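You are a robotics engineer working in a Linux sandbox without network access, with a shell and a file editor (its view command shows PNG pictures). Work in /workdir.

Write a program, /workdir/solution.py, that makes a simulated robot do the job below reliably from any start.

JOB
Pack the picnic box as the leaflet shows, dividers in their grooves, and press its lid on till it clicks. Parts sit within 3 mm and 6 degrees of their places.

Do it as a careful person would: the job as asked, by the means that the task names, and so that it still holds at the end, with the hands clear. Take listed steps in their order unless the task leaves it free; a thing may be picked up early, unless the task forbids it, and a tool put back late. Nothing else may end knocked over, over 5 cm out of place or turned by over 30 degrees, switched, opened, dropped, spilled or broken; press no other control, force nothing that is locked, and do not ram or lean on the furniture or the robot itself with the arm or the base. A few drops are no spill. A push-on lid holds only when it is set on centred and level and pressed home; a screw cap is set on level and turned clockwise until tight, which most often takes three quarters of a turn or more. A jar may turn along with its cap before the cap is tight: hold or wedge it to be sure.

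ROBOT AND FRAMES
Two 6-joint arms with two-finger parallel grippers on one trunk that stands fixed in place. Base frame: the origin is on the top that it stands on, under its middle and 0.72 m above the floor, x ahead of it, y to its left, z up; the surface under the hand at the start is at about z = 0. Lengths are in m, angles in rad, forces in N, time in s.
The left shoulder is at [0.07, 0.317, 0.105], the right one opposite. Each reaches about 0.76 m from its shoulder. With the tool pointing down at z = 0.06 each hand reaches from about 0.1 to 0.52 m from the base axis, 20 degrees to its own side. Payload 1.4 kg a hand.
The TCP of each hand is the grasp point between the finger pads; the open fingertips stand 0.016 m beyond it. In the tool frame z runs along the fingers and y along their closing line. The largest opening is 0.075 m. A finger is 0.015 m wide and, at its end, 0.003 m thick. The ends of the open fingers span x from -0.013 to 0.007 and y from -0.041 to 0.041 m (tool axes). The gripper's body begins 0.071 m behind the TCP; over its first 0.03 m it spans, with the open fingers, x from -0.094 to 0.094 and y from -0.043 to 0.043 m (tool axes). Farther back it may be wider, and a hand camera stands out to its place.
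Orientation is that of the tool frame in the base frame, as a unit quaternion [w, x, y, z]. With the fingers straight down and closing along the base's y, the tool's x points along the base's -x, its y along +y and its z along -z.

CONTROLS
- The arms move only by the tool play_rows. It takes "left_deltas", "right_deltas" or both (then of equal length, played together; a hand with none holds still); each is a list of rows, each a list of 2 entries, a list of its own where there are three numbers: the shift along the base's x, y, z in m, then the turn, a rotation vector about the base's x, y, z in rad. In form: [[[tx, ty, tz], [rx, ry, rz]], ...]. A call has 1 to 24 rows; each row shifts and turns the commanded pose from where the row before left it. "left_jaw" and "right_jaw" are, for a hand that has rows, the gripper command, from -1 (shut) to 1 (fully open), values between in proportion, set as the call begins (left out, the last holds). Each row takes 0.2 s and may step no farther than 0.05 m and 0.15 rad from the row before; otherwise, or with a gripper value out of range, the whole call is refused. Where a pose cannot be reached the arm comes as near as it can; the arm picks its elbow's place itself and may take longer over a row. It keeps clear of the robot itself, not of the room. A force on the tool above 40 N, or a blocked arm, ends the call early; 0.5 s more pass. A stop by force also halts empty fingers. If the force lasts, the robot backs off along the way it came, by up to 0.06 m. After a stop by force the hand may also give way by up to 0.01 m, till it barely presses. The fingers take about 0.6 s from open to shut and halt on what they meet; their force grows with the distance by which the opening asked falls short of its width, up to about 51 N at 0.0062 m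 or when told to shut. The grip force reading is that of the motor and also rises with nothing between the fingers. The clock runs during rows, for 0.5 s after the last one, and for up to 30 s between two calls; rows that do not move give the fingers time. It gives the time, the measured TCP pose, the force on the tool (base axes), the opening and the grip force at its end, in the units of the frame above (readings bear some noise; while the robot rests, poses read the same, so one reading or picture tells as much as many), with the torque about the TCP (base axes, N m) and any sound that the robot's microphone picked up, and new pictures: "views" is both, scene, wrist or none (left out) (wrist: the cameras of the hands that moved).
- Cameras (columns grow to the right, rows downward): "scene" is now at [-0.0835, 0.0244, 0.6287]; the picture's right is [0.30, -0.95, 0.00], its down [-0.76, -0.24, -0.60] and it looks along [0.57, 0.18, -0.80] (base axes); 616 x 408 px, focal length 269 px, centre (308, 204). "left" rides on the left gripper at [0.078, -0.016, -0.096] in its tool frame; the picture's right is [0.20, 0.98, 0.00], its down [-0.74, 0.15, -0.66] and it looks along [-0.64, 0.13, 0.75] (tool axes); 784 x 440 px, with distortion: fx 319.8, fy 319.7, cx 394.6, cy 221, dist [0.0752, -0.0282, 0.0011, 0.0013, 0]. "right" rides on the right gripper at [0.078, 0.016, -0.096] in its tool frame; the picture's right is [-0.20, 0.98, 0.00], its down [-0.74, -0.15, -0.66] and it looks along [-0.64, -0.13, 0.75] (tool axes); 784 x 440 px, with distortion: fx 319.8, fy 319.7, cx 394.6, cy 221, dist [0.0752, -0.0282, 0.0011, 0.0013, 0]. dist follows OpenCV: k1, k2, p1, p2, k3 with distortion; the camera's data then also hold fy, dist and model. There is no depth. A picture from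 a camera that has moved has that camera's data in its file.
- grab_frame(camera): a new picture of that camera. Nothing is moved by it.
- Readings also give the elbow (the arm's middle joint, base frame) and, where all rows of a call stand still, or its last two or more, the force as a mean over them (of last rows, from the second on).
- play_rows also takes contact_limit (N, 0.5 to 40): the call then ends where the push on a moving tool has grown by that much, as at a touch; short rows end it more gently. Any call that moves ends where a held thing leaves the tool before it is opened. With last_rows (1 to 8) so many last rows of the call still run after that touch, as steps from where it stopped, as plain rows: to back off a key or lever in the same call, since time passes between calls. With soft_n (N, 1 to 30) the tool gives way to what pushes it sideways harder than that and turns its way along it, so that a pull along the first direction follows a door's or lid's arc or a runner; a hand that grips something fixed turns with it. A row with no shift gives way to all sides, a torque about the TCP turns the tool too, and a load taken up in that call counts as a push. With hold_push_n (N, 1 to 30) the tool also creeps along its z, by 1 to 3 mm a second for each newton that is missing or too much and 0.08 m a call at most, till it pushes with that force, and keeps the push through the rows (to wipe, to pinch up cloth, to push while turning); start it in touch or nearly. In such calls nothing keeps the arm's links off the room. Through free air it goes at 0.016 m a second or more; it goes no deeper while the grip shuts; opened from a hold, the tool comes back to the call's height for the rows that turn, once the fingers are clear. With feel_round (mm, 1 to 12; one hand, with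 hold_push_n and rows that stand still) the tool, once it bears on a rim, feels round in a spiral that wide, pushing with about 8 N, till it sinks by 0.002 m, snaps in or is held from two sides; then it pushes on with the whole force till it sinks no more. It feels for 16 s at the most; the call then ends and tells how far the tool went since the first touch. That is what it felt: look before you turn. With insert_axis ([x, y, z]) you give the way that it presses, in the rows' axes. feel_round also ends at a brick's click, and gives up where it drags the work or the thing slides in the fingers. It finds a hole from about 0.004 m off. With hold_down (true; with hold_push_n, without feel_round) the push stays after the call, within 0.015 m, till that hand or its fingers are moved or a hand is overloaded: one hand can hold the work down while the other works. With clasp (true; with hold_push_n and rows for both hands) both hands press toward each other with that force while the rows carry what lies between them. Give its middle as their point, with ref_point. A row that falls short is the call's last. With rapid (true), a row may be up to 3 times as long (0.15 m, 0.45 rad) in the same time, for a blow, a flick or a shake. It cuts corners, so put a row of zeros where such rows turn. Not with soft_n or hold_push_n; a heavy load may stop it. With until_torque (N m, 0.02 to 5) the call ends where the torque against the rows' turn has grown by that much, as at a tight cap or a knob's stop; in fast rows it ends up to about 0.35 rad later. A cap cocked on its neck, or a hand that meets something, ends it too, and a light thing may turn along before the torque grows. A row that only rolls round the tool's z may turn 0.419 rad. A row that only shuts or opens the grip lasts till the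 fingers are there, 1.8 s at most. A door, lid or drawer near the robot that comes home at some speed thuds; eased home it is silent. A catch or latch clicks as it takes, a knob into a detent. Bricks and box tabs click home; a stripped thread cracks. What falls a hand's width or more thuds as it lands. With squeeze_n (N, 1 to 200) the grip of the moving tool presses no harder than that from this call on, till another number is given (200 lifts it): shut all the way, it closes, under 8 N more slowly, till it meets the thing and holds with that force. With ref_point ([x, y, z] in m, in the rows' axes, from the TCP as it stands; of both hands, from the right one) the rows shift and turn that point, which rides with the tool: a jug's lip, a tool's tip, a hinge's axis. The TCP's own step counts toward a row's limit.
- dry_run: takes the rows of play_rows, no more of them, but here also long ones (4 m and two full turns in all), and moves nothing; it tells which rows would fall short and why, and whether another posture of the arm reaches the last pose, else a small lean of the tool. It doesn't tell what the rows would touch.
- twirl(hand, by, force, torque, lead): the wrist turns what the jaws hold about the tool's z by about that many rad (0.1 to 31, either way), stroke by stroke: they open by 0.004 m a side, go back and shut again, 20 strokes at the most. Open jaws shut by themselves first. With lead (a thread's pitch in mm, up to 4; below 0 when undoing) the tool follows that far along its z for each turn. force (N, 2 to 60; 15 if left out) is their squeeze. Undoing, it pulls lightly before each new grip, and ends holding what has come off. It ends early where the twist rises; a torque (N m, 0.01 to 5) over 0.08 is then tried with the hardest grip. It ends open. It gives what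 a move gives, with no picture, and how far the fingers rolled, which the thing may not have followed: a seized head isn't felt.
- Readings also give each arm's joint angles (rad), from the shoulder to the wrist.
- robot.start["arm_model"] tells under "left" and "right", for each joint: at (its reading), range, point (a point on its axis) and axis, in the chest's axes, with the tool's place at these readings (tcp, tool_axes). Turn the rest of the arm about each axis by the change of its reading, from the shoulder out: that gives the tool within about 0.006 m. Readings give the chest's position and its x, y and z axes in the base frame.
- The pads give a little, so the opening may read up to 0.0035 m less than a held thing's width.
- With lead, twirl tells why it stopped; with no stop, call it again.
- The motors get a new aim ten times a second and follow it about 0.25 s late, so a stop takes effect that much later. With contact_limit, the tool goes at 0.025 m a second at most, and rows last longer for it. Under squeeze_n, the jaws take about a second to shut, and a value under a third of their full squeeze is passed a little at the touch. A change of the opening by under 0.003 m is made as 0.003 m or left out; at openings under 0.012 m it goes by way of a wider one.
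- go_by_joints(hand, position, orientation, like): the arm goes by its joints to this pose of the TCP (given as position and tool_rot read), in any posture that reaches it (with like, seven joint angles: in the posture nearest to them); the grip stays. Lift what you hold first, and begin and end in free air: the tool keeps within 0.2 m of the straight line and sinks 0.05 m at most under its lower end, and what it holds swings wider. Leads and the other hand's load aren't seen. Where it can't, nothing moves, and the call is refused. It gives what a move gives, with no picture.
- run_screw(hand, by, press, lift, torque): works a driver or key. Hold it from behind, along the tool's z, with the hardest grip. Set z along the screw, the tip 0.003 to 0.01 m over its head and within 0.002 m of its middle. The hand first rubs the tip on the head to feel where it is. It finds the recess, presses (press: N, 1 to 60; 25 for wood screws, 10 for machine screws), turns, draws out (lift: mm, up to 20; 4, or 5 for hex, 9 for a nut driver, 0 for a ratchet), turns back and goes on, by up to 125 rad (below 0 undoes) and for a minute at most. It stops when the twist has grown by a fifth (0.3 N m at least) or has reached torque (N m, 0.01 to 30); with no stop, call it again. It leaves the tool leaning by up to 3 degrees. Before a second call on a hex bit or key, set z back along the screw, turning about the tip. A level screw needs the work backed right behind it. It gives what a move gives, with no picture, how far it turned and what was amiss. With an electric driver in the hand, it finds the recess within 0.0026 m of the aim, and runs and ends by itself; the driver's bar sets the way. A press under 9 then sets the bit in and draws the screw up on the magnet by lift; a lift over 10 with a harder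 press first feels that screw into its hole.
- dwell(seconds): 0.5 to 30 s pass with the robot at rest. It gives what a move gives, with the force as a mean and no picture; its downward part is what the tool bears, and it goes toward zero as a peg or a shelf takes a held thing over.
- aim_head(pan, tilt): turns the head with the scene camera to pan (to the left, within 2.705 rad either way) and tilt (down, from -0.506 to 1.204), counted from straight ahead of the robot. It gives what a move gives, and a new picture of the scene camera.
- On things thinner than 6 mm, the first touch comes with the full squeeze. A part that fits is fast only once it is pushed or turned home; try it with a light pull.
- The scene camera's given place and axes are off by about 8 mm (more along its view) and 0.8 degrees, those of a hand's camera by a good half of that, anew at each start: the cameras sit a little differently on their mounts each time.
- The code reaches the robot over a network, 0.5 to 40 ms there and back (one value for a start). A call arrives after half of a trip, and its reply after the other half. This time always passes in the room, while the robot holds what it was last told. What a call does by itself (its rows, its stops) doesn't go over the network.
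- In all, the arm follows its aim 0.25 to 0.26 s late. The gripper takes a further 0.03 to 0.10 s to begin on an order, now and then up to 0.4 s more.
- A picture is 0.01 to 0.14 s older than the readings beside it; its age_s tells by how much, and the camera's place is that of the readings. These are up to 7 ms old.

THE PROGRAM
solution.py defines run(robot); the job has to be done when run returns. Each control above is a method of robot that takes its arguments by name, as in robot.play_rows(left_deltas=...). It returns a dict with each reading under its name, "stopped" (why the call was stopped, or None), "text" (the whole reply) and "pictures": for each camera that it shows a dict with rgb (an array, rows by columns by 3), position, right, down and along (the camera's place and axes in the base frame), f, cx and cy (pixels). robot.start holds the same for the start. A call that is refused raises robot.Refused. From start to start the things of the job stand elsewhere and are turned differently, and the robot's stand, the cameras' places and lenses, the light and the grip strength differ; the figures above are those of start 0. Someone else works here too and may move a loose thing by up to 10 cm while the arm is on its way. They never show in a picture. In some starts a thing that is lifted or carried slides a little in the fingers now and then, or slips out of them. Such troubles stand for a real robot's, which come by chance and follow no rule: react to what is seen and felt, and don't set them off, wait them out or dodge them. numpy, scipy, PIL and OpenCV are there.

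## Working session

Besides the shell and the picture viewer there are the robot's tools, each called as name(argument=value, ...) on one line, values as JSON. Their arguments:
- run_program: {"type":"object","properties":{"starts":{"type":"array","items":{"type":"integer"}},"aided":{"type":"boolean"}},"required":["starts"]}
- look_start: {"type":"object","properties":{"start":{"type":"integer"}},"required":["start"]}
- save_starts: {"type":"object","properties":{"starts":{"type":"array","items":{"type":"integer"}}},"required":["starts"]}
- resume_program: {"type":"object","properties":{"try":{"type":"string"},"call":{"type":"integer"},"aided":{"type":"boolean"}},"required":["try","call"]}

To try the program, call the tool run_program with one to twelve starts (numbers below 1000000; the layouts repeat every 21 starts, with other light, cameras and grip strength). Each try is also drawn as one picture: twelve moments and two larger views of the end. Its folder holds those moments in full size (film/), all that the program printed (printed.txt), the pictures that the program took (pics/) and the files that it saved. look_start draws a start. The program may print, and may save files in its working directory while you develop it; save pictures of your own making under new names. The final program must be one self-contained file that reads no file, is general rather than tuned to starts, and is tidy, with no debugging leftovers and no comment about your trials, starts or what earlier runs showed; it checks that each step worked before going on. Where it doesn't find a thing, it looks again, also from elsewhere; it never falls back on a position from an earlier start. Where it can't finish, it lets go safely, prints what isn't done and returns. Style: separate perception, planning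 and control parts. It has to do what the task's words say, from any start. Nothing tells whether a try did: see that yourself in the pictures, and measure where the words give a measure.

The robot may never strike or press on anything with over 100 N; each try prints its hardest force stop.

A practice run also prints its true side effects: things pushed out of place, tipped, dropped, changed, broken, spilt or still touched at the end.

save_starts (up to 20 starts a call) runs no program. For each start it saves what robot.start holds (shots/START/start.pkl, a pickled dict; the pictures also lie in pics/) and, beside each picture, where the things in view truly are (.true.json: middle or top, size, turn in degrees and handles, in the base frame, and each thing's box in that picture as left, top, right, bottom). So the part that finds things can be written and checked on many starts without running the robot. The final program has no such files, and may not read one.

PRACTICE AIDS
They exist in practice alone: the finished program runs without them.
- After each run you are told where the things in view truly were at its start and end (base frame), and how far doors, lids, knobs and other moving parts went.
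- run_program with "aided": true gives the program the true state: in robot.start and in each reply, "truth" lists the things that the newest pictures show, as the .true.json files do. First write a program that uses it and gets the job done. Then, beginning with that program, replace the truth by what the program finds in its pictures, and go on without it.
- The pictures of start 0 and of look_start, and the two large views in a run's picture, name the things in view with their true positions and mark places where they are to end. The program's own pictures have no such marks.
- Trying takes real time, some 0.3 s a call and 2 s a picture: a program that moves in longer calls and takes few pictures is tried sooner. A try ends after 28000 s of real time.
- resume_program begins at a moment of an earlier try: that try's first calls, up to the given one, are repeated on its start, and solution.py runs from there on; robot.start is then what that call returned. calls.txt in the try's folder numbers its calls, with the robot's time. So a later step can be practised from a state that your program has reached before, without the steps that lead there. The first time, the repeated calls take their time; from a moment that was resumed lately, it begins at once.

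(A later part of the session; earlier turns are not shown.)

```bash
cd /workdir && sed -n 420,731p src/d_scene.py
```

```text
        floor = change @ np.diag(np.repeat([blur, blur / radius], 3) ** 2) @ change.T
        soften = np.linalg.inv(np.eye(6) + match.information @ floor)
        self.belief.update(slopes, soften @ match.information, soften @ match.pull)

    def _calibrate(self):
        """Learn from the fingers how a hand's camera sits on its mount."""
        hand = self.camera.parent
        if hand is None or hand.width < 20 * MM or np.trace(self.belief.cov[self.camera.slot, self.camera.slot]) < 1e-6:
            return
        pose, slopes, covariance = self._relation(hand)
        match = fit(self.picture, hand.solids, pose, covariance, self._others(hand), rounds=7)
        self.fits.append(("fingers", match))  #DEV
        if match and match.count > 120 and match.support > 0.8:
            self._accept(match, slopes, pose, np.zeros(3), 0.05)

    def _anchor(self):
        """Tie the belief to the base frame by the foot of the robot's trunk."""
        pose, slopes, _ = self._relation(self.trunk)
        match = self._track(self.trunk, self._others(self.trunk)) if not self.close or norm(pose[:3, 3]) < 0.3 else None
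        self.fits.append(("trunk", match))  #DEV
        if match and match.support > 0.7 + 0.1 * self.close and match.count > (35 if self.close else 12):
            self._accept(match, slopes, pose, np.zeros(3), 0.05, 1 * MM)

    def _regain(self):
        """If the mat is out of place in a hand's picture, see whether the arm stands otherwise than believed."""
        hand, others, belief = self.camera.parent, self._others(self.mat), self.belief
        match = hand and self._track(self.mat, others)
        if not match or match.count < 60 or match.support > 0.75:
            return
        plain = belief.mean.copy(), belief.cov.copy()
        best = self._agreement(match) + 0.12, *plain
        belief.mean, belief.cov = (array.copy() for array in plain)
        hand.mistrust()
        wary, (pose, _, covariance) = belief.cov.copy(), self._relation(self.mat)
        root = np.linalg.cholesky(covariance + 1e-12 * np.eye(6))
        ways = np.linalg.svd(Outline(self.picture, MAT.solids, pose, others).slopes(pose) @ root, full_matrices=False)[2]
        for way in (0 * ways[0], *ways[:3], *-ways[:3]):
            belief.mean, belief.cov = plain[0].copy(), wary.copy()
            near = fit(self.picture, MAT.solids, pose @ twisted(1.5 * root @ way), covariance, others)
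            other = near and fit(self.picture, MAT.solids, pose, covariance, others, near.pose)
            if other and other.count > 60 and other.support > max(0.75, match.support + 0.1):
                best = max(best, (self._agreement(other), belief.mean, belief.cov), key=lambda entry: entry[0])
            if best[0] > 0.92:
                break
        _, belief.mean, belief.cov = best
        self.fits.append(("REGAIN %.2f" % best[0] + "!" * (best[1] is not plain[0]), match))  #DEV

    def _agreement(self, match):
        """Take in a match of the mat, and tell how well the mat and the box then agree with the picture."""
        pose, slopes, _ = self._relation(self.mat)
        self._accept(match, slopes, pose, MAT.middle, MAT.radius)
        box = self.box.known and self._track(self.box, self._others(self.box, *self._riders(self.box)))
        return (match.support + box.support) / 2 if box and box.count > 80 else match.support

    def _riders(self, thing):
        """Dividers in their grooves are fitted as one with the box, whose own edges are easily mistaken."""
        return [part for part in self.parts if part.packed and part.parent is thing and part.kind in DIVIDERS]

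    def _track(self, thing, others, slack=np.zeros(6)):
        """Fit a thing near where it is believed to be, allowing it to have strayed by a slack."""
        pose, _, covariance = self._relation(thing)
        covariance = covariance + doubt(thing.kind, thing.base, slack)
        solids = thing.solids + [solid.placed(rider.local) for rider in self._riders(thing) for solid in rider.solids]
        outline = Outline(self.picture, solids, pose, others)
        if len(outline) < 16:
            return None
        moves = outline.slopes(pose)
        reach = 3 * np.sqrt(((moves @ covariance) * moves).sum(1)).max()
        starts = [None]
        if reach > 6 and thing.kind is not MAT:
            starts = [slide_onto(self.picture, solids, pose, others, min(reach, 70))[0]]
        if thing.kind in DIVIDERS and slack.any():
            starts += [pose @ shift(k * slack[0]) for k in (-2, -1, 1, 2)]
        if thing.kind.mark.blends and slack.any():
            starts += [pose @ shift(x * MM, y * MM) for x, y in ((0, 0), (2, 0), (-2, 0), (0, 2), (0, -2))]
        if thing.kind.small and isinstance(thing.parent, Hand) and slack.any():     # it may have swung between the pads
            swings = shift(*BITE) @ turn(1, np.array([-18, 18, -36, 36]) * DEG) @ shift(*-BITE)
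            starts += list(pose @ inverse(thing.local) @ swings @ thing.local)
        if thing is self.box and self.close:    # its rims have several edges side by side
            starts += [pose @ shift(x * MM, y * MM) for x, y in ((0, 0), (3, 0), (-3, 0), (0, 3), (0, -3))]
        best, puff = None, 4 if thing.kind in CAKES and isinstance(thing.parent, Hand) else 0.25
        for match in filter(None, (fit(self.picture, solids, pose, covariance, others, s, puff=puff) for s in starts)):
            if best is None or match.support > best.support + 0.015:
                best = match
            if best.support > 0.965:
                break
        return best

    def _slacks(self, thing):
        """The ways in which a thing may have strayed unnoticed, each with the support below which it is tried."""
        if thing is self.box:
            return [(spread(np.array([k, k, 0.3]), np.array([0.3, 0.3, 1.5 + k / 4])), 0.88) for k in (3, 22)]
        if isinstance(thing.parent, Hand):
            return [(spread(np.array([k / 2, 0.3, k]), np.array([0.5, 6, 0.5])) * in_sight(thing.kind), 0.8) for k in (3, 7)]
        flat, at_stake = np.array([1, 1, 0.05, 0.03, 0.03, 1]), thing is self.focus
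        if thing.parent is self.box and thing.kind.small:
            return [(flat * spread(3, 6), 0.7), (spread(4, 10), 0.5 * at_stake)]
        if thing is self.mat or (thing.kind in DIVIDERS and thing.parent is self.box):
            return [(spread(3, 6), 0.7 * at_stake)]
        level, bound = flat if thing.kind in DIVIDERS and not thing.handled else 1, 0.75 if thing.kind.small else 0.88
        return [(level * spread(3, 6), bound), (level * spread(9, 14), bound * at_stake)]

    def _follow(self, thing):
        kind = thing.kind
        distance = norm(thing.middle - self.camera.pose[:3, 3])
        if (thing.packed and kind.small) or (thing.sure and not self.close) or (self.close and distance > 0.26 + 2 * kind.radius):
            return
        others, strayed = self._others(thing, *self._riders(thing)), np.zeros(6)
        match = self._track(thing, others)
        steady = thing.parent is not None and kind is not LID
        for slack, bound in self._slacks(thing):
            if match and match.support < bound and match.count > 24 and self.close:
                wider, gain = self._track(thing, others, slack), (1.5 if steady else 1.1) / np.sqrt(match.count)
                swung = wider and isinstance(thing.parent, Hand) and wider.pose[:3, 2] @ match.pose[:3, 2] < np.cos(12 * DEG)
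                if wider and wider.support > max(0.86 if swung else 0.65, match.support + gain) and wider.count > 0.7 * match.count:
                    match, strayed = wider, slack
                    self.fits.append(("WIDE", None))  #DEV
        self.fits.append((kind.name, match))  #DEV
        if match and match.support > (0.35 if kind is MAT and not self.close else 0.45 if isinstance(thing.parent, Hand) else 0.55):
            thing.loosen(strayed + spread(np.array([0.08, 0.08, 0.03]), 0.2) * kind.small)
            pose, slopes, _ = self._relation(thing)
            self._accept(match, slopes, pose, kind.middle, kind.radius)
            thing.seen, thing.sure = self.count, thing.sure or self.close
        elif match and match.count > (45 if steady else 30) and match.support < 0.3 and not thing.packed:
            thing.missed = self.count

    def _weigh_ends(self, thing):
        """What the picture says for a toppled thing being the other way round."""
        kind, pose = thing.kind, self._relation(thing)[0]
        if kind is OMELETTE:
            return swirl_score(self.picture, pose @ kind.flip) - swirl_score(self.picture, pose)
        loose, others = doubt(kind, np.eye(4), spread(1.5, 8)), self._others(thing)
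        believed, turned = (fit(self.picture, kind.solids, way, loose, others) for way in (pose, pose @ kind.flip))
        slope = np.clip(thing.pose[2, 2], -0.15, 0.15) * (kind in CAKES)    # a cake's narrower top lies lower
        return slope + (turned.snugness - believed.snugness if believed and turned else 0)

    # ---- finding things ---------------------------------------------------------------

    def _enter(self, thing, pose, sigma, parent=None):
        """Enter a newly found thing; where it lies on its level is known only as seen from the camera."""
        thing.put(pose, np.r_[0.3, 0.3, sigma[2:]], parent)
        sighting = np.linalg.inv(doubt(thing.kind, pose, np.r_[sigma[:2], np.ones(4)]))
        self.belief.update(self._relation(thing)[1], sighting, np.zeros(6))

    def _find_mat(self):
        """The mat is the cool rectangle on the warm table that bears the box; its y axis points ahead."""
        cell, (_, saturation, value) = 0.005, self.picture.hsv
        span = np.arange(-200, 201) * cell
        grid = np.stack(np.meshgrid(span, span, [MAT.height]), -1)[:, :, 0]
        pixels = self.picture.pixels(carry(inverse(self.camera.pose), grid))
        coolness = probe((1 - saturation / 0.35).clip(0, 1) * (value > 0.25), pixels) * self.picture.shows(pixels)
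        yellow = probe(self.picture.paint("yellow"), pixels) * self.picture.shows(pixels)
        length, width = np.round(2 * MAT.half / cell).astype(int)
        best = 0.25, None
        for yaw in range(-180, 0, 3):
            spin = cv2.getRotationMatrix2D((200, 200), yaw, 1)
            plan, box = (cv2.warpAffine(image.astype("f4"), spin, image.shape) for image in (coolness, yellow))
            band, ends = cv2.blur(plan, (length, 5)), cv2.blur(plan, (5, width))
            sides = np.maximum(*(np.roll(band, k * (width // 2 + 3), 0) for k in (-1, 1)))
            ends = np.maximum(*(np.roll(ends, k * (length // 2 + 3), 1) for k in (-1, 1)))
            borne = cv2.dilate(cv2.blur(box, (30, 22)), np.ones((width // 3, length // 2)))
            score = (cv2.blur(plan, (length, width)) - 0.7 * sides - 0.3 * ends) * (borne / 0.6).clip(0, 1)
            row, column = np.unravel_index(score.argmax(), score.shape)
            if score.max() > best[0]:
                best = score.max(), turn(2, yaw * DEG) @ shift(span[column], span[row])
        print(best[0]) if PRINT else 0  #DEV
        if best[1] is not None:
            self._enter(self.mat, best[1], spread(np.array([20, 20, 0.1]), np.array([0.01, 0.01, 3])))

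    def on_mat(self, point):
        """How far a point lies inside the mat's edge, seen from above."""
        return (MAT.half - abs(carry(inverse(self.mat.pose), np.atleast_2d(point))[:, :2])).min(1)

    def level(self, point):
        return MAT.height * np.clip(0.5 + self.on_mat(point)[0] / 0.03, 0, 1)

    def in_box(self, points):
        """Whether a point, or any of several, lies over the box."""
        return self.box.known and (abs(carry(inverse(self.box.pose), np.atleast_2d(points))[:, :2]) < BOX.half).all(1).any()

    def _rest(self, kind, lean, yaw, point):
        """The pose, and the doubt about it, of a thing at rest with its middle over a point."""
        inside, boxed = self.on_mat(point)[0], kind is not BOX and self.in_box(point)
        astride = abs(inside) < (kind.radius + 10 * MM if kind.small else 25 * MM)
        level = RACK_FLOOR if kind in DIVIDERS and not boxed else self.level(point)
        level += boxed * (BOX.height - 4 * MM if kind is LID else FLOOR)
        pose = resting(kind, turn(2, yaw) @ turn(1, lean * DEG), (point[0], point[1], level))
        dropped = kind in DIVIDERS and any(part.handled for part in self.parts if part.kind is kind)
        tilt = 12 if lean or boxed or (astride and kind.small) else 3 if astride or dropped or kind.small else 0.3
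        return pose, spread(np.array([10, 10, 10 if boxed or dropped else 3 if astride else 0.5]), np.array([tilt, tilt, 12]))

    def _candidates(self, kind, wanted):
        """Points over which lies a patch of a kind's topmost paint that nothing else accounts for."""
        mark, size = kind.mark, np.sort(kind.mark.high - kind.mark.low)
        view = inverse(self.camera.pose)
        screen = [(LEAFLET.solids[0], view @ self.leaflet.pose)]
        if not self.close and kind is ROLL:     # the arms are black and white too
            screen += self._limbs()
        owners = [(solid, view @ other.pose) for other in self.things
                  if not other.lost and other not in wanted and any(s.paint == mark.paint for s in other.solids)
                  and not (kind is LID and self.close and self.in_box(other.middle))
                  for solid in other.solids if solid.paint != "clear"]
        mask = self.picture.paint(mark.paint) > 0.5
        for points, area in self._blobs(mask, mark.centre[2] + 4 * MM, 40 if self.close else 3):
            point, seen = points.mean(0), carry(view, points)
            u, v, _ = carry(inverse(self.mat.pose), point[None])[0]
            if (0.08 < area / (size[1] * size[2]) < 3 and abs(u) < 0.6 and -0.4 < v < 0.3
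                    and 0.06 < min(norm(point - hand.linkage.base) for hand in self.hands.values()) < 0.85
                    and norm(point[:2]) > 65 * MM
                    and not (self.cloth.known and norm((point - self.cloth.middle)[:2]) < 0.055)
                    and (not self.close or norm(seen.mean(0)) < 0.3 + kind.radius)
                    and hidden(seen, screen, 3 * MM).mean() < 0.5 and hidden(2 * seen, owners, 2 * MM).mean() < 0.6):
                yield point

    def _recognise(self, kind, point, others):
        """Try a kind over a point in each of its ways of resting; gives the best (merit, pose, sigma, match)."""
        view, eye = inverse(self.camera.pose), self.camera.pose[:3, 3]
        reach = np.clip(kind.radius * self.picture.focal[0] / norm(carry(view, point[None])[0]) / 2, 3, 30)
        trials, found = [], []
        for lean in (0, *kind.topples):
            step = 15 if not kind.small else 30 if self.close else 45
            yaws = range(-90, 90, step) if not kind.is_round else range(0, 360, step) if lean else [0]
            for yaw in yaws:
                pose, sigma = self._rest(kind, lean, heading(self.mat.pose) + yaw * DEG, point)
                mark = carry(pose, kind.mark.centre[None])[0]
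                pose[:3, 3] += eye + (point - eye) * (mark[2] - eye[2]) / (point[2] - eye[2]) - mark
                slid, score = slide_onto(self.picture, kind.solids, view @ pose, others, reach)
                trials.append((score + 0.1 * (lean == 0), pose, sigma, slid))
        for score, pose, sigma, slid in sorted(trials, key=lambda trial: -trial[0])[:4 if self.close else 2]:
            if kind in DIVIDERS and self.close and abs(slid[:3, 1] @ slid[:3, 3]) < 0.25 * norm(slid[:3, 3]):
                break   # seen end on, its ends are too easily mistaken
            slopes = adjoint(inverse(pose)) @ self.camera.slopes()
            covariance = doubt(kind, pose, sigma) + slopes @ self.belief.cov @ slopes.T
            match = fit(self.picture, kind.solids, view @ pose, covariance, others, slid) if score > 0.15 else None
            if match and match.count > 20 and match.contrast > 0.3:
                found.append((match.support + match.contrast + 0.05 * (pose[2, 2] > 0.9), pose, sigma, match))
        return max(found, key=lambda entry: entry[0], default=(0,))

    def _worth_a_try(self, point, wanted):
        """A patch is examined if it lies where a wanted thing should be, or could be in the hand's way."""
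        if not self.close and any(kind is wanted[0].kind and norm((p - point)[:2]) < 0.03 for kind, p in self.phantoms):
            return False
        if any(t.known and norm((t.middle - point)[:2]) < 25 * MM + t.kind.radius / 3 for t in wanted):
            return True
        lost = [t for t in wanted if t.lost]
        if self.box in lost:
            return True
        if self.focus in lost:
            return self.close or self.focus.parent is self.box or not self.in_box(point)
        handy = not self.close or norm((self.camera.parent.pose[:3, 3] - point)[:2]) < 0.12
        return bool(lost) and handy and not self.in_box(point)

    def _search(self, wanted):
        """Look for things of one kind that are unknown, gone from their place or not yet seen from close by."""
        kind, others = wanted[0].kind, self._others(*wanted)
        points = [point for point in self._candidates(kind, wanted) if self._worth_a_try(point, wanted)]
        if kind.mark.blends and self.close and self.focus in wanted and self.focus.parent is self.box:
            points += [self.focus.middle + (x, y, 0) for x, y in itertools.product((0, -0.02, 0.02), repeat=2)]
        if self.close and self.focus in wanted and not self.focus.lost:
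            points.append(carry(self.focus.pose, kind.mark.centre[None])[0])
        found = [self._recognise(kind, point, others) for point in points]
        if not self.close:
            self.hints.setdefault(kind, []).extend(points)
        taken = [t.middle for t in self.parts if t.kind is kind and not t.lost and t not in wanted]
        for merit, pose, sigma, match in sorted((f for f in found if f[0] > 1.0), key=lambda entry: -entry[0]):
            middle = (self.camera.pose @ match.pose @ shift(*kind.middle))[:3, 3]
            there = [t for t in wanted if t.known and norm(t.middle - middle) < 15 * MM + kind.radius]
            lost = [t for t in wanted if t.lost]
            thing = min(there or lost, key=lambda t: norm(t.middle - middle) if t.known else 0.12, default=None)
            body = carry(self.camera.pose @ match.pose, kind.middle + 0.7 * (kind.points - kind.middle))
            boxed = kind is not BOX and self.in_box(body)   # only the robot puts things there
            if thing and (thing.handled or not boxed) and all(norm(middle - other) > min(kind.half) for other in taken):
                self.fits.append((kind.name + " found %.2f" % merit, match))  #DEV
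                self._enter(thing, pose, sigma, self.box if kind is not BOX and self.in_box(middle) else None)
                self._accept(match, self._relation(thing)[1], inverse(self.camera.pose) @ pose, kind.middle, kind.radius)
                thing.seen, thing.missed, thing.reversal = self.count, -1, 0.0
                thing.sure = self.close and (thing is self.focus and match.support > 0.92 if kind in DIVIDERS else match.support > 0.75)
                wanted.remove(thing)
                taken.append(middle)

    def _displaced(self, thing):
        """Whether the picture shows some other part where a thing was thought to be."""
        return not self.shows(thing) and any(
            other.kind.small and other.sure and self.shows(other) and norm(other.middle - thing.middle) < min(other.kind.half) + 8 * MM
            for other in self.parts)

    def _note_searched(self):
        points = carry(inverse(self.camera.pose) @ self.mat.pose, AROUND_MAT)
        shown = self.picture.shows(self.picture.pixels(points), 25) & (points[:, 2] > 0)
        shown &= ~hidden(points, self._others() + ([] if self.close else self._limbs()), 10 * MM)
        self.unsearched[shown] *= np.where(norm(points[shown]) < 0.28, 0.1, 1) if self.close else 0.65

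    def _find_surroundings(self):
        """The leaflet leans behind the mat, and a cloth may lie near it."""
        behind, sigma = self.mat.pose @ shift(y=0.18) @ turn(0, -30 * DEG), spread(np.array([15, 15, 1]), 1)
        match = fit(self.picture, LEAFLET.solids, inverse(self.camera.pose) @ behind, doubt(LEAFLET, behind, sigma), [])
        self.fits.append(("leaflet", match))  #DEV
        self.leaflet.put(self.camera.pose @ match.pose if match and match.support > 0.5 else behind, sigma, self.mat)
        patches = [(area, points.mean(0)) for points, area in self._blobs(self.picture.paint("teal") > 0.5, 0.025, 60)
                   if self.on_mat(points.mean(0))[0] > -0.3]
        if patches:
            self.cloth.put(shift(*max(patches, key=lambda patch: patch[0])[1][:2]), spread(5, 1), self.mat)

    def _find_rack(self):
        """The rack lies under the two dividers while they stand side by side."""
        long, short = self.parts[:2]
        if long.known and short.known and not (long.parent or short.parent) and norm(long.middle - short.middle) < 0.06:
            x, y, _ = (long.middle + short.middle) / 2
            self.rack.put(shift(x, y, MAT.height) @ turn(2, heading(long.pose)), spread(1, 1), self.mat)
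            self.rack.sure = long.sure and short.sure
```

```bash
cd /workdir && cat src/e_plan.py
```

```text
# ======================================================================================
# Planning
# ======================================================================================

IMPOSSIBLE = 1e3
EASY_REACH = 0.66
RUN_UPS = np.array([4.5, 7.5, 10.5]) * MM    # lightly shut fingers close in 3 mm steps; from here, one ends in a slight dent


def _gripper_cloud():
    """Points on a shut gripper, and the side that each moves to as it opens."""
    points = []
    for z in (15.8, 14, 12, 10, 8, 5.5, 3, 0, -4, -8, -13, -19, -26, -35, -47, -55):
        back, front, inner, outer = (np.interp(z, FINGER[:, 0], column) for column in FINGER.T[1:])
        across = np.linspace(back, front, 4 if z > -10 else 5)
        points += [(x, side * outer, z, side) for side in (-1, 1) for x in across]
        points += [(x, side * inner, z, side) for side in (-1, 1) for x in (back, front)]
    points += [(x, y, z, 0) for x, z in ((-94, -58), (-94, -76), (-94, -95), (-68, -58), (-42, -58), (-16, -58), (10, -58), (10, -95))
               for y in (-62, -41, -21, 0, 21, 41, 62)]
    points += [(x, y, z, 0) for x, z in ((35, -125), (68, -96), (86, -89), (102, -108), (-80, -166)) for y in (-27, 0, 27)]
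    points = np.array(points, float)
    return points[:, :3] * MM, points[:, 3:] * (0, 1, 0)


GRIPPER, GRIPPER_SIDES = _gripper_cloud()
PADS = (abs(GRIPPER[:, 1]) < 1 * MM) & (GRIPPER[:, 2] > -15 * MM)


def gripper_points(width):
    return GRIPPER + GRIPPER_SIDES * np.reshape(width, np.shape(width) + (1, 1)) / 2


def load_points(hand):
    """Points on a gripper and on what it holds, in the tool's frame."""
    held = [carry(hand.held.local, hand.held.kind.points)] if hand.held else []
    return np.vstack([gripper_points(hand.width), *held])


def clearance(points, obstacles, enough, floor=True):
    """For each set of points, the distance to the table or the nearest (solid, pose)."""
    flat = points.reshape(-1, 3)
    room = np.minimum(flat[:, 2], enough) if floor else np.full(len(flat), enough)
    low, high = flat.min(0), flat.max(0)
    for solid, pose in obstacles:
        centre = pose[:3, :3] @ solid.centre + pose[:3, 3]
        extent = abs(pose[:3, :3]) @ (solid.high - solid.low) / 2 + enough
        if (centre + extent > low).all() and (centre - extent < high).all():
            near = np.flatnonzero(flat[:, 2] < centre[2] + extent[2])
            near = near[(abs(flat[near, :2] - centre[:2]) < extent[:2]).all(1)]
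            room[near] = np.minimum(room[near], solid.distance(carry(inverse(pose), flat[near])))
    return room.reshape(points.shape[:-1]).min(-1)


@dataclass(eq=False)
class Grip:
    """A way of holding a part: the tool's pose in the part's frame, up to the part's symmetry."""
    tool: np.ndarray
    width: float
    span: float     # the width as the open fingers pass it
    cost: float
    final: bool     # whether the part may go into the box held like this


def spins(kind):
    return turn(2, np.arange(0, 360, 10 if kind.is_round else 180) * DEG)


def grips(kind, far, toppled):
    """Steep grips for the box, flat ones for a long reach, and ones from the side for a toppled thing."""
    ways = []

    def add(pitches, bites, offsets=(0,), sides=(0,), rolls=(0,)):
        ways.extend(itertools.product(pitches, bites, offsets, sides, rolls))

    if kind in DIVIDERS:
        add((0, 10, 20), kind.bites)
    elif kind is LID:
        add((-15, 0, 10, 20, 30, 40), kind.bites[:2], sides=(0, 90))
        flat = (47, 54, 59, 63, 65, 67)[:6 if far else 4], kind.bites[far:2 + far]
        add(*flat, (0, -16), (0, -15, 15, -27, 27))
        add(*flat, sides=(90, 78, 102, 67, 113))
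    else:
        sides, offsets = ((0,), (0, -5, -9)) if kind.is_round else ((0, 90), (0,))
        add((-44, -36, -15, 0, 10, 20, 30, 40), kind.bites, sides=sides)
        add((47, 53, 57, 62, 68, 73), kind.bites[-2:], offsets, sides, (0, -14, 14) if far else (0,))
        add((47, 54), kind.bites[:1], rolls=(0, -14, 14))
        add((-143, -135, -125, -115, -90, -70, -55, 70, 90, 115, 125, 135, 143), kind.bites[:len(kind.topples)])
        if toppled and kind in CAKES:
            add((-130, -125, -120, -115, -60, -55, 55, 60, 115, 120, 125, 130), kind.bites[0] + np.array([-6, 6]))
    found = []
    for pitch, bite, offset, side, roll in ways:
        skew = abs((side + 45) % 90 - 45)
        advance = 0.35 * max(skew - 12, 0) * (side > 45)     # so that both ends of a slanting handle are between the pads
        tool = (shift(offset * MM, 0, bite * MM) @ turn(2, side * DEG) @ shift(advance * MM) @ turn(0, roll * DEG)
                @ turn(1, -pitch * DEG) @ DOWN @ shift(*-BITE))
        heights, halves = kind.solids[0].layers.T[[0, 1 if side > 45 else 2]]
        width = 2 * np.interp(np.linspace(bite - 5.5, bite + 12) * MM, heights, halves).max()
        cost = 0.15 * (*kind.bites, bite).index(bite) + 0.3 * (side > 45) + 0.1 * (abs(roll) + skew) + abs(offset) * 0.15 * kind.small
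        final = not side and not roll and -20 < pitch <= (30 if kind.small else 20)
        found.append(Grip(tool, width, width + 0.6 * MM * skew, cost, final))
    return found


@dataclass
class Move:
    """One pick and set-down: the hand, its pose in the part's frame, and the part's next resting pose."""
    hand: Hand
    tool: np.ndarray
    width: float
    opening: float
    spot: np.ndarray = None     # None for the part's place in the box
    stroke: list = None         # poses that the part is led through before it is set down


class Planner:
    """Chooses hands, grips, stops on the way and routes."""

    def __init__(self, scene):
        self.scene = scene
        self.hands = list(scene.hands.values())
        self.barred = []    # (hand, tool pose) that the robot would not reach

    def place(self, thing):
        """Where the leaflet puts a thing, in the base frame."""
        if thing.kind is LID:
            return self.scene.box.pose @ shift(z=20 * MM)
        kind, u, v, angle = PLAN[self.scene.parts.index(thing)]
        level = FLOOR + CUP_FLOOR * (kind in CAKES)
        return self.scene.box.pose @ shift(u * MM, v * MM, level) @ turn(2, angle * DEG)

    def delivery(self, thing):
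        """Where a thing is let go: just above its place, and for a cake halfway towards the middle of its cup."""
        pose = shift(z=(3 if thing.kind in CAKES else 0.5) * MM) @ self.place(thing)
        if thing.kind in CAKES:
            cup = self.scene.parts[self.scene.parts.index(thing) - len(CAKES)]
            pose[:2, 3] += (cup.middle - self.place(cup)[:3, 3])[:2] / 2
        return pose

    def stands(self, thing):
        """Two slanting poses in which a divider can be stood on the box's floor, clear of the grooves."""
        middle = self.scene.box.pose @ shift(0 if thing.kind is LONG_DIVIDER else -40 * MM, -24.5 * MM, FLOOR)
        along = heading(self.place(thing)) - heading(middle)
        return [middle @ turn(2, along + slant * DEG) for slant in (-22, 22)]

    def misfit(self, thing):
        """How far a thing is from its place, as a share of what is allowed."""
        if thing.lost or thing.parent is not self.scene.box:
            return np.inf
        kind, off = thing.kind, inverse(self.place(thing)) @ thing.pose
        cosine = off[2, 2] if kind.is_round else (abs(np.diag(off)[:3]).sum() - 1) / 2
        shares = [norm(carry(off, kind.middle[None])[0] - kind.middle) / (3 * MM), np.arccos(min(cosine, 1)) / (6 * DEG)]
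        if not kind.small:
            shares.append(abs(carry(off, kind.points)[:, 2] - kind.points[:, 2]).max() / (3.5 * MM))
        return max(shares)

    def error(self, thing):  #DEV
        off = inverse(self.place(thing)) @ thing.pose  #DEV
        off = off @ turn(2, -heading(off) if thing.kind.is_round else np.pi * (off[0, 0] < 0))  #DEV
        return np.r_[(carry(off, thing.kind.middle[None])[0] - thing.kind.middle) / MM, rotvec(off[:3, :3]) / DEG]  #DEV
  #DEV
    def next_part(self):
        """The first part in the leaflet's order that is not yet packed; of like parts, the nearest goes first."""
        parts = self.scene.parts
        first = next((thing for thing in parts if not thing.packed), None)
        if first is None or first.parent:
            return first
        nearest = min((thing for thing in parts if thing.kind is first.kind and not thing.parent),
                      key=lambda t: np.inf if t.lost else self.remoteness(t))
        i, j = parts.index(first), parts.index(nearest)
        parts[i], parts[j] = nearest, first
        return nearest

    def cruise(self):
        """A height above everything on the table but the leaflet."""
        lid = self.scene.lid
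        return (90 if lid.parent is self.scene.box else 68) * MM

    def obstacles(self, *but):
        poses = [(t, t.pose) for t in self.scene.things if t.known and t not in but and not isinstance(t.parent, Hand)]
        fixed = [(solid, shift(*hand.linkage.base)) for solid in FOOT for hand in self.hands]
        fixed += [(COUNTER, self.scene.mat.pose)] if self.scene.mat.known else []
        return [(solid, pose) for thing, pose in poses for solid in thing.solids] + fixed

    def _slack(self, hand, poses):
        """How far a hand's joints keep from their limits at true poses; none where the robot has declined to go."""
        slack = hand.linkage.slack(hand.reading_for(poses, rounds=1))
        for barred in (pose for owner, pose in self.barred if owner is hand):
            alike = (poses * barred)[..., :3, :3].sum((-1, -2)) > 1 + 2 * np.cos(12 * DEG)
            slack[alike & (norm(poses[..., :3, 3] - barred[:3, 3]) < 0.02)] = 0
        return slack

    def _rate(self, thing, pose, tools, widths, gap, tolerance=-0.2 * MM, without=None):
        """Cost per hand of each tool pose (part's frame) on a thing at a pose, and the room it leaves."""
        poses = pose @ tools
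        slack = np.array([np.minimum(self._slack(hand, poses), self._slack(hand, raised(hand, poses, 0.045)) + 0.03)
                          for hand in self.hands])
        room = np.full(slack.shape[1:], -1.0)
        usable = slack.max(0) > 0.04
        if usable.any():
            own = [(solid, pose) for solid in thing.solids[1:] if thing.kind is LID]
            widths = np.broadcast_to(widths, usable.shape)[usable]
            shut = gripper_points(np.maximum(widths - 5 * MM, 0.75 * widths))[:, PADS]
            points = carry(poses[usable], np.hstack([gripper_points(widths + 2 * gap), shut]))
            room[usable] = clearance(points, self.obstacles(thing, without) + own, 10 * MM)
        straight = np.array([hand.linkage.joints(poses)[..., 2] - 0.5 for hand in self.hands]).clip(0)
        cost = (np.exp(-(slack.clip(0) - 0.04) / 0.12) + 1.5 * np.exp(-straight / 0.25) + 3 * np.exp(-straight / 0.07)
                + 2 * np.exp(-room.clip(-2 * MM) / (1.5 * MM)) + 3 * (1 + poses[..., 2, 2]))
        return np.where((slack > 0.04) & (room > -tolerance), cost, IMPOSSIBLE), room

    def _grips(self, thing):
        """The grips for a thing, their tool poses for each spin, and their spans."""
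        options = grips(thing.kind, bool(self.remoteness(thing) > EASY_REACH), thing.toppled)
        tools = spins(thing.kind) @ np.array([grip.tool for grip in options])[:, None]
        return options, tools, np.array([[grip.span] for grip in options])

    def choose(self, thing, prefer=None, strokes=None):
        """The best next move for a thing: into the box, to a free spot, or through a stroke and back. None if there is none."""
        kind, (options, tools, spans) = thing.kind, self._grips(thing)
        own = np.array([grip.cost for grip in options])
        final = np.array([grip.final for grip in options])

        def rate(pose, among=None, gap=3.5 * MM):
            among, costs = useful if among is None else among, np.full((2, len(options)), IMPOSSIBLE)
            costs[:, among] = self._rate(thing, pose, tools[among], spans[among], gap)[0].min(-1)
            return costs

        put = rate(self.delivery(thing), final, 1.5 * MM)
        gap = (1.5 if thing.parent and kind.small else 3.5) * MM
        pick, room = self._rate(thing, thing.pose, tools, spans, gap)
        if prefer:
            kept = inverse(thing.pose) @ prefer[1]
            pick += 0.5 * (3 - (tools[..., :3, :3] * kept[:3, :3]).sum((-1, -2))).clip(max=0.6)
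            pick[1 - self.hands.index(prefer[0])] += 1
        take = pick.min(-1) + own
        useful = final | (take.min(0) < IMPOSSIBLE) | thing.toppled | bool(strokes)
        plans = [(take + put, None)]
        if strokes:
            sweeps = [rate(stroke[0]) + rate(stroke[-1]) for stroke in strokes]
            plans = [(take + sweep, thing.pose, stroke) for sweep, stroke in zip(sweeps, strokes)]
            for standing, _, _ in self._stops(thing) if (take + sweeps).min() >= IMPOSSIBLE else ():
                upright = rate(standing)
                plans.append((take + upright + (upright + own + sweeps).min(), standing))
        elif kind not in DIVIDERS and 2.8 < plans[0][0].min() and take.min() < IMPOSSIBLE:
            for standing, leaning, lying in self._stops(thing):
                upright = rate(standing)
                onward = (upright + own + put).min() + 1
                plans.append((take + upright + onward, standing))
                if min(total.min() for total, _ in plans) >= IMPOSSIBLE:
                    plans += [(take + rate(pose) + onward + 1, pose) for pose in leaning]
                    for pose in lying:
                        there = rate(pose)
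                        plans.append((take + there + (there + own + upright).min() + onward + 3, pose))
        total, *way = min(plans, key=lambda plan: plan[0].min())
        if total.min() >= IMPOSSIBLE:
            return None
        hand, index = np.unravel_index(total.argmin(), total.shape)
        grip, spin = options[index], pick[hand, index].argmin()
        gap += np.clip(room[index, spin] / 2, 0, 4.5 * MM)
        opening = grip.span + 2 * gap
        if not kind.squeeze:
            run_ups = RUN_UPS - 1 * MM * (kind in CAKES)    # a cake has to be dented deeper before it is felt
            opening = grip.width + run_ups[run_ups <= max(opening - grip.width, run_ups[0])].max()
        move = Move(self.hands[hand], tools[index, spin], grip.width, min(opening, OPEN), *way)
        move.cost = total.min(), room[index, spin]  #DEV
        return move

    def _stops(self, thing):
        """Poses at free spots: each an upright one, ones that keep the thing's lean, and ones that leave it lying."""
        kind, lean = thing.kind, np.arccos(min(abs(thing.pose[2, 2]), 1))
        for spot in self._free_spots(thing):
            turned = [resting(kind, turn(2, yaw) @ thing.pose, spot[:3, 3]) for yaw in np.arange(12) * 30 * DEG]
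            for k in range(1 if kind.is_round else 6):
                leaning = turned if k == 0 and 3 * DEG < lean < 35 * DEG else []
                yield spot @ turn(2, k * 30 * DEG), leaning, turned if k == 0 and lean >= 35 * DEG else []

    def nearest_foot(self, point):
        return min((hand.foot for hand in self.hands), key=lambda foot: norm(point - foot))

    def remoteness(self, thing):
        return norm(thing.middle - self.nearest_foot(thing.middle))

    def strokes(self, thing):
        """Ways to rake a far thing nearer in a corner of the lid, round the mat's edge if it stands off the mat."""
        scene, foot, margin = self.scene, self.nearest_foot(thing.middle), 12 * MM
        radius, axes = thing.kind.half.max(), scene.mat.pose[:3, :2].T
        axes = axes * np.sign(axes @ (foot - thing.middle))[:, None]
        path = [thing.middle * (1, 1, 0)]
        grounded = scene.on_mat(path[0])[0] < 3 * MM - radius and thing.pose[2, 2] > np.cos(7 * DEG)
        while len(path) < 4 or (norm(path[-1] - foot) > EASY_REACH - margin and len(path) < 30):
            steps = path[-1] + margin * np.array([(foot - path[-1]) / norm(foot - path[-1]), *axes])
            climbs = scene.on_mat(steps) > max(scene.on_mat(path[-1])[0] + 0.1 * MM, -radius - margin - 3 * MM)
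            path.append(steps[np.argmin(climbs & grounded)])
        height = max(carry(thing.pose, thing.kind.points)[:, 2].max() - 22 * MM, MAT.height + 4 * MM)
        strokes = [[shift(*point + (half - radius - margin) @ axes + (0, 0, height)) @ turn(2, heading(scene.mat.pose) + yaw)
                    for point in path] for half, yaw in ((LID_HOLLOW, 0), (LID_HOLLOW[::-1], 90 * DEG))]
        return [stroke for stroke in strokes if all(self.vacant(scene.lid, pose, thing, scene.cloth) for pose in stroke)]

    def foothold(self):
        """A hand, its pose with the tips of the pads on the lid's near edge, and the free way back from there; None if there is none."""
        lid, top = self.scene.lid, LID.solids[-1].high - (10 * MM, 10 * MM, 0)
        hand = min(self.hands, key=lambda hand: norm(lid.middle - hand.foot))
        near = carry(inverse(lid.pose), hand.linkage.base[None])[0, :2]
        point = carry(lid.pose, np.r_[near.clip(-top[:2], top[:2]), top[2]][None])[0]
        back = (hand.linkage.base - point) * (1, 1, 0)
        pose = shift(*point) @ turn(2, np.arctan2(-back[1], -back[0])) @ turn(1, -40 * DEG) @ DOWN @ shift(*-FINGERTIP)
        ways = np.outer((0.02, 0.04, 0.06), back / norm(back))
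        ways = list(itertools.takewhile(lambda way: self.vacant(lid, shift(*way) @ lid.pose), ways))
        room = clearance(carry(pose, gripper_points(0.0))[None], self.obstacles(lid), 10 * MM)
        return (hand, pose, ways[-1]) if ways and room > 5 * MM and self._slack(hand, pose[None]) > 0.1 else None

    def refuge(self, hand, width):
        """A free spot at which the held thing can be set down as it is held; None if there is none."""
        kind, stops = hand.held.kind, list(self._stops(hand.held))
        poses = [stop[0] for stop in stops] + [pose for stop in stops for pose in stop[1] + stop[2]]
        leans = [turn(2, yaw * DEG) @ turn(axis, lean * DEG) for lean in (12, -12, 24, -24) for axis in (0, 1) for yaw in range(0, 180, 45)]
        poses += [resting(kind, lean, spot[:3, 3]) for lean in leans for spot in {stop[0][0, 3]: stop[0] for stop in stops}.values()]
        return next((pose for pose in poses if self.set_down(hand, pose, width)), None)

    def vacant(self, thing, pose, *but):
        others, own = self.obstacles(thing, self.scene.mat, *but), [(solid, pose) for solid in thing.solids]
        theirs = np.vstack([carry(there, solid.points) for solid, there in others])
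        return min(clearance(points, solids, 5 * MM, floor=False)
                   for points, solids in ((carry(pose, thing.kind.points), others), (theirs, own))) > 2 * MM

    def _free_spots(self, thing):
        """Bare, level places to set a thing down: one handy for each arm, and one that both reach."""
        grid = np.stack(np.meshgrid(np.arange(-0.4, 0.4, 0.015), np.arange(-0.27, 0.13, 0.015), [0.0]), -1)
        points = carry(self.scene.mat.pose, grid.reshape(-1, 3))
        inside = self.scene.on_mat(points)
        size = thing.kind.radius if thing.kind.small else norm(thing.kind.half)
        room = clearance(points[:, None] + (0, 0, 0.017), self.obstacles(thing, self.scene.mat), 0.2, floor=False) - size
        level = (abs(inside) > size + 5 * MM) if thing.kind.small else inside > 0.07
        reach = np.array([norm(points - hand.linkage.base) for hand in self.hands])
        crowding = (2 * np.exp(-room / 0.025) + IMPOSSIBLE * ~(level & (room > 8 * MM)) + 0.3 * (inside < 0)
                    + 1.2 * norm((points - thing.middle)[:, :2]))
        awkward = ((reach - 0.33) / 0.13) ** 2
        points[:, 2] = MAT.height * (inside > 0)
        costs = [crowding + extra for extra in (*awkward, awkward.mean(0))]
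        picks = dict.fromkeys(cost.argmin() for cost in costs if cost.min() < 4.5)
        return [shift(*points[i]) @ turn(2, heading(self.scene.mat.pose)) for i in picks]

    def set_down(self, hand, pose, width):
        """The spin of the held thing at a pose that suits the hand best, its room and its cost; None if none does."""
        thing, options = hand.held, spins(hand.held.kind)
        costs, room = self._rate(thing, pose, options @ inverse(thing.local), width, 1.5 * MM, tolerance=1.5 * MM)
        cost = costs[self.hands.index(hand)]
        return (options[cost.argmin()], room[cost.argmin()], cost.min()) if cost.min() < IMPOSSIBLE else None

    def cramped(self, hand, pose, width):
        """Whether a loaded gripper would run into something at a tool pose."""
        return clearance(carry(pose, gripper_points(width)), self.obstacles(hand.held), 5 * MM) < -4 * MM

    def entry(self, hand, pose, width):
        """The level sidestep at which the held thing comes down on a tool pose most freely."""
        steps = np.array(list(itertools.product(*[(0, -1.5, 1.5, -3, 3, -4.5, 4.5)] * 2, [0]))) * MM @ self.scene.box.pose[:3, :3].T
        obstacles = self.obstacles(hand.held, self.scene.mat)
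        obstacles = [(solid, there) for solid, there in obstacles if solid is not BOX.solids[1]]
        body = np.vstack([carry(shift(z=k * MM) @ pose @ hand.held.local, hand.held.kind.points) for k in (2, 10, 18)])
        room = np.minimum(clearance(body + steps[:, None], obstacles, 5 * MM, floor=False),
                          clearance(carry(pose, gripper_points(width)) + steps[:, None], obstacles, 5 * MM, floor=False) + 1 * MM)
        best = (room - 0.3 * norm(steps)).argmax()
        return steps[best] * (room[best] > room[0] + 1 * MM)

    def neighbour(self, thing):
        """The loose thing that is most in the way of the fingers on a thing, if any is."""
        _, tools, spans = self._grips(thing)

        def best(without):
            return self._rate(thing, thing.pose, tools, spans, 3.5 * MM, without=without)[0].min()

        costs, usual, points = {}, best(None), carry(thing.pose, thing.kind.points)
        for other in (*self.scene.parts, self.scene.lid):
            if other.known and not (other.parent or other is thing or other.kind in DIVIDERS):
                gap = clearance(points, [(solid, other.pose) for solid in other.solids], 0.15, floor=False)
                cost = best(other) if gap < 0.15 else IMPOSSIBLE
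                if gap < 0.04 or cost < usual - 2:
                    costs[other] = other.sure and not other.lost, cost + 30 * gap
        return min(costs, key=costs.get, default=None)

    def viewpoint(self, point, across, distance):
        """A hand, and its pose for a look at a point from a distance; the view crosses a direction, if one is given."""
        tilts, swings, further = (grid.ravel() for grid in np.meshgrid(
            np.arange(0, 67, 11) * DEG, np.arange(-100, 101, 20) * DEG, (0, 0.04, 0.1, 0.2)))
        views = []
        for hand in self.hands:
            x, y, _ = point - hand.linkage.base
            poses = shift(*point) @ turn(2, np.arctan2(y, x)) @ turn(1, -tilts) @ turn(2, swings) @ DOWN
            poses[:, :3, 3] += (0.2 * poses[:, :3, 0] - poses[:, :3, 2]) * (distance + 16 * MM + further)[:, None]
            poses[:, 2, 3] += (self.cruise() - carry(poses, load_points(hand))[..., 2].min(1)).clip(0)
            room = clearance(carry(poses, gripper_points(OPEN)), self.obstacles(), 12 * MM)
            slack = self._slack(hand, poses)
            costs = (np.hypot(x, y) + 0.17 * tilts + 0.05 * abs(swings) + 5 * further + 50 * (12 * MM - room)
                     + (poses[:, :3, 0] @ across) ** 2 + 0.2 * np.exp(-slack.clip(0) / 0.15)
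                     + IMPOSSIBLE * ((slack < 0.06) | (room < 2 * MM)))
            views.append((costs.min(), hand, poses[costs.argmin()]))
        return min(views, key=lambda view: view[0])[1:]

    def beats(self, thing):
        """Points to search from close by: where a thing's paint was seen from afar, then where least has been seen."""
        scene, points = self.scene, []
        for hint in scene.hints.pop(thing.kind, [])[::-1]:
            taken = points + [t.middle for t in scene.parts if t.sure]
            if all(norm((hint - point)[:2]) > 0.025 for point in taken):
                points.append(hint)
        near = norm(AROUND_MAT[:, None] - AROUND_MAT) < 0.08
        for k in range(18 * scene.mat.known):
            if k % 2 and points:
                yield points.pop(0)
                continue
            cells = carry(scene.mat.pose, AROUND_MAT)
            reach = np.min([norm(cells - hand.linkage.base) for hand in self.hands], 0)
            odds = scene.unsearched * (reach > 0.08) * (reach < 0.78) * (norm(cells) > 0.08)
            best = (odds * (near @ odds)).argmax()
            scene.unsearched[near[best]] *= 0.4
            yield cells[best]

    def parking(self, hand, point=np.zeros(3)):
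        """A pose out of the way near the arm's foot: higher over furniture, and aside if the other arm has to reach near there."""
        outward = np.sign(hand.linkage.base[1]) * (65 if norm(point - hand.linkage.base) < 0.22 else 15) * DEG
        spot = shift(*hand.linkage.base) @ turn(2, outward) @ shift(0.28 if hand.held is self.scene.lid else 0.2)
        low, high = spot @ shift(z=0.15) @ DOWN, spot @ shift(0.02, 0, 0.27) @ turn(1, -40 * DEG) @ DOWN
        return low if clearance(carry(low, load_points(hand)), self.obstacles(), 25 * MM) > 20 * MM else high

    def crowds(self, idle, busy, point):
        """Whether an idle hand stands near the line on which the other arm reaches for a point."""
        line = np.linspace(busy.linkage.base, point, 12)
        here = idle.pose[:3, 3]
        return norm((line - here)[:, :2]).min() < 0.3 and norm(here - self.parking(idle, point)[:3, 3]) > 0.04

    def route(self, hand, start, goal):
        """Readings along a free way between two readings, clear of the table's things and the leaflet."""
        linkage, obstacles = hand.linkage, self.obstacles()
        cloud = load_points(hand)
        first, last = linkage.joints(start), linkage.joints(goal)
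        share = np.linspace(0, 1, 41)
        straight = linkage.tool(first + (last - first) * share[:, None])
        lowest = carry(hand.truth(straight), cloud)[..., 2].min(1)
        bulge = np.sin(share * np.pi).clip(0) ** 0.7
        sag = (np.minimum(np.interp(share, (0, 1), lowest[[0, -1]]), self.cruise()) - lowest).clip(0)
        detours = np.array(list(itertools.product(*[(0, -0.05, 0.05, -0.12, 0.12)] * 2, (0, 0.02, 0.05))))
        best = None
        for detour in detours[norm(detours).argsort(kind="stable")]:
            way = straight.copy()
            way[:, :3, 3] += np.outer(sag, (0, 0, 1)) + np.outer(bulge, detour)
            room = clearance(carry(hand.truth(way), cloud), obstacles, 15 * MM)
            needed = np.minimum(room[0] + 0.06 * share, room[-1] + 0.06 * (1 - share)).clip(max=max(room[[0, -1]].min(), 5 * MM))
            merit = (room - needed).min() - (linkage.slack(way[1:-1]).min() < 0.005)
            if best is None or merit > best[0]:
                best = merit, way
            if merit > -1 * MM:
                break
        return best[1]


def raised(hand, poses, height):
    """Tool poses lifted by a height, and drawn in as far as a stretched arm needs for that."""
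    lifted = shift(z=height) @ poses
    lifted[..., :3, 3] += hand.linkage.overreach(lifted @ inverse(poses) @ hand.reading_for(poses, rounds=1))
    return lifted
```

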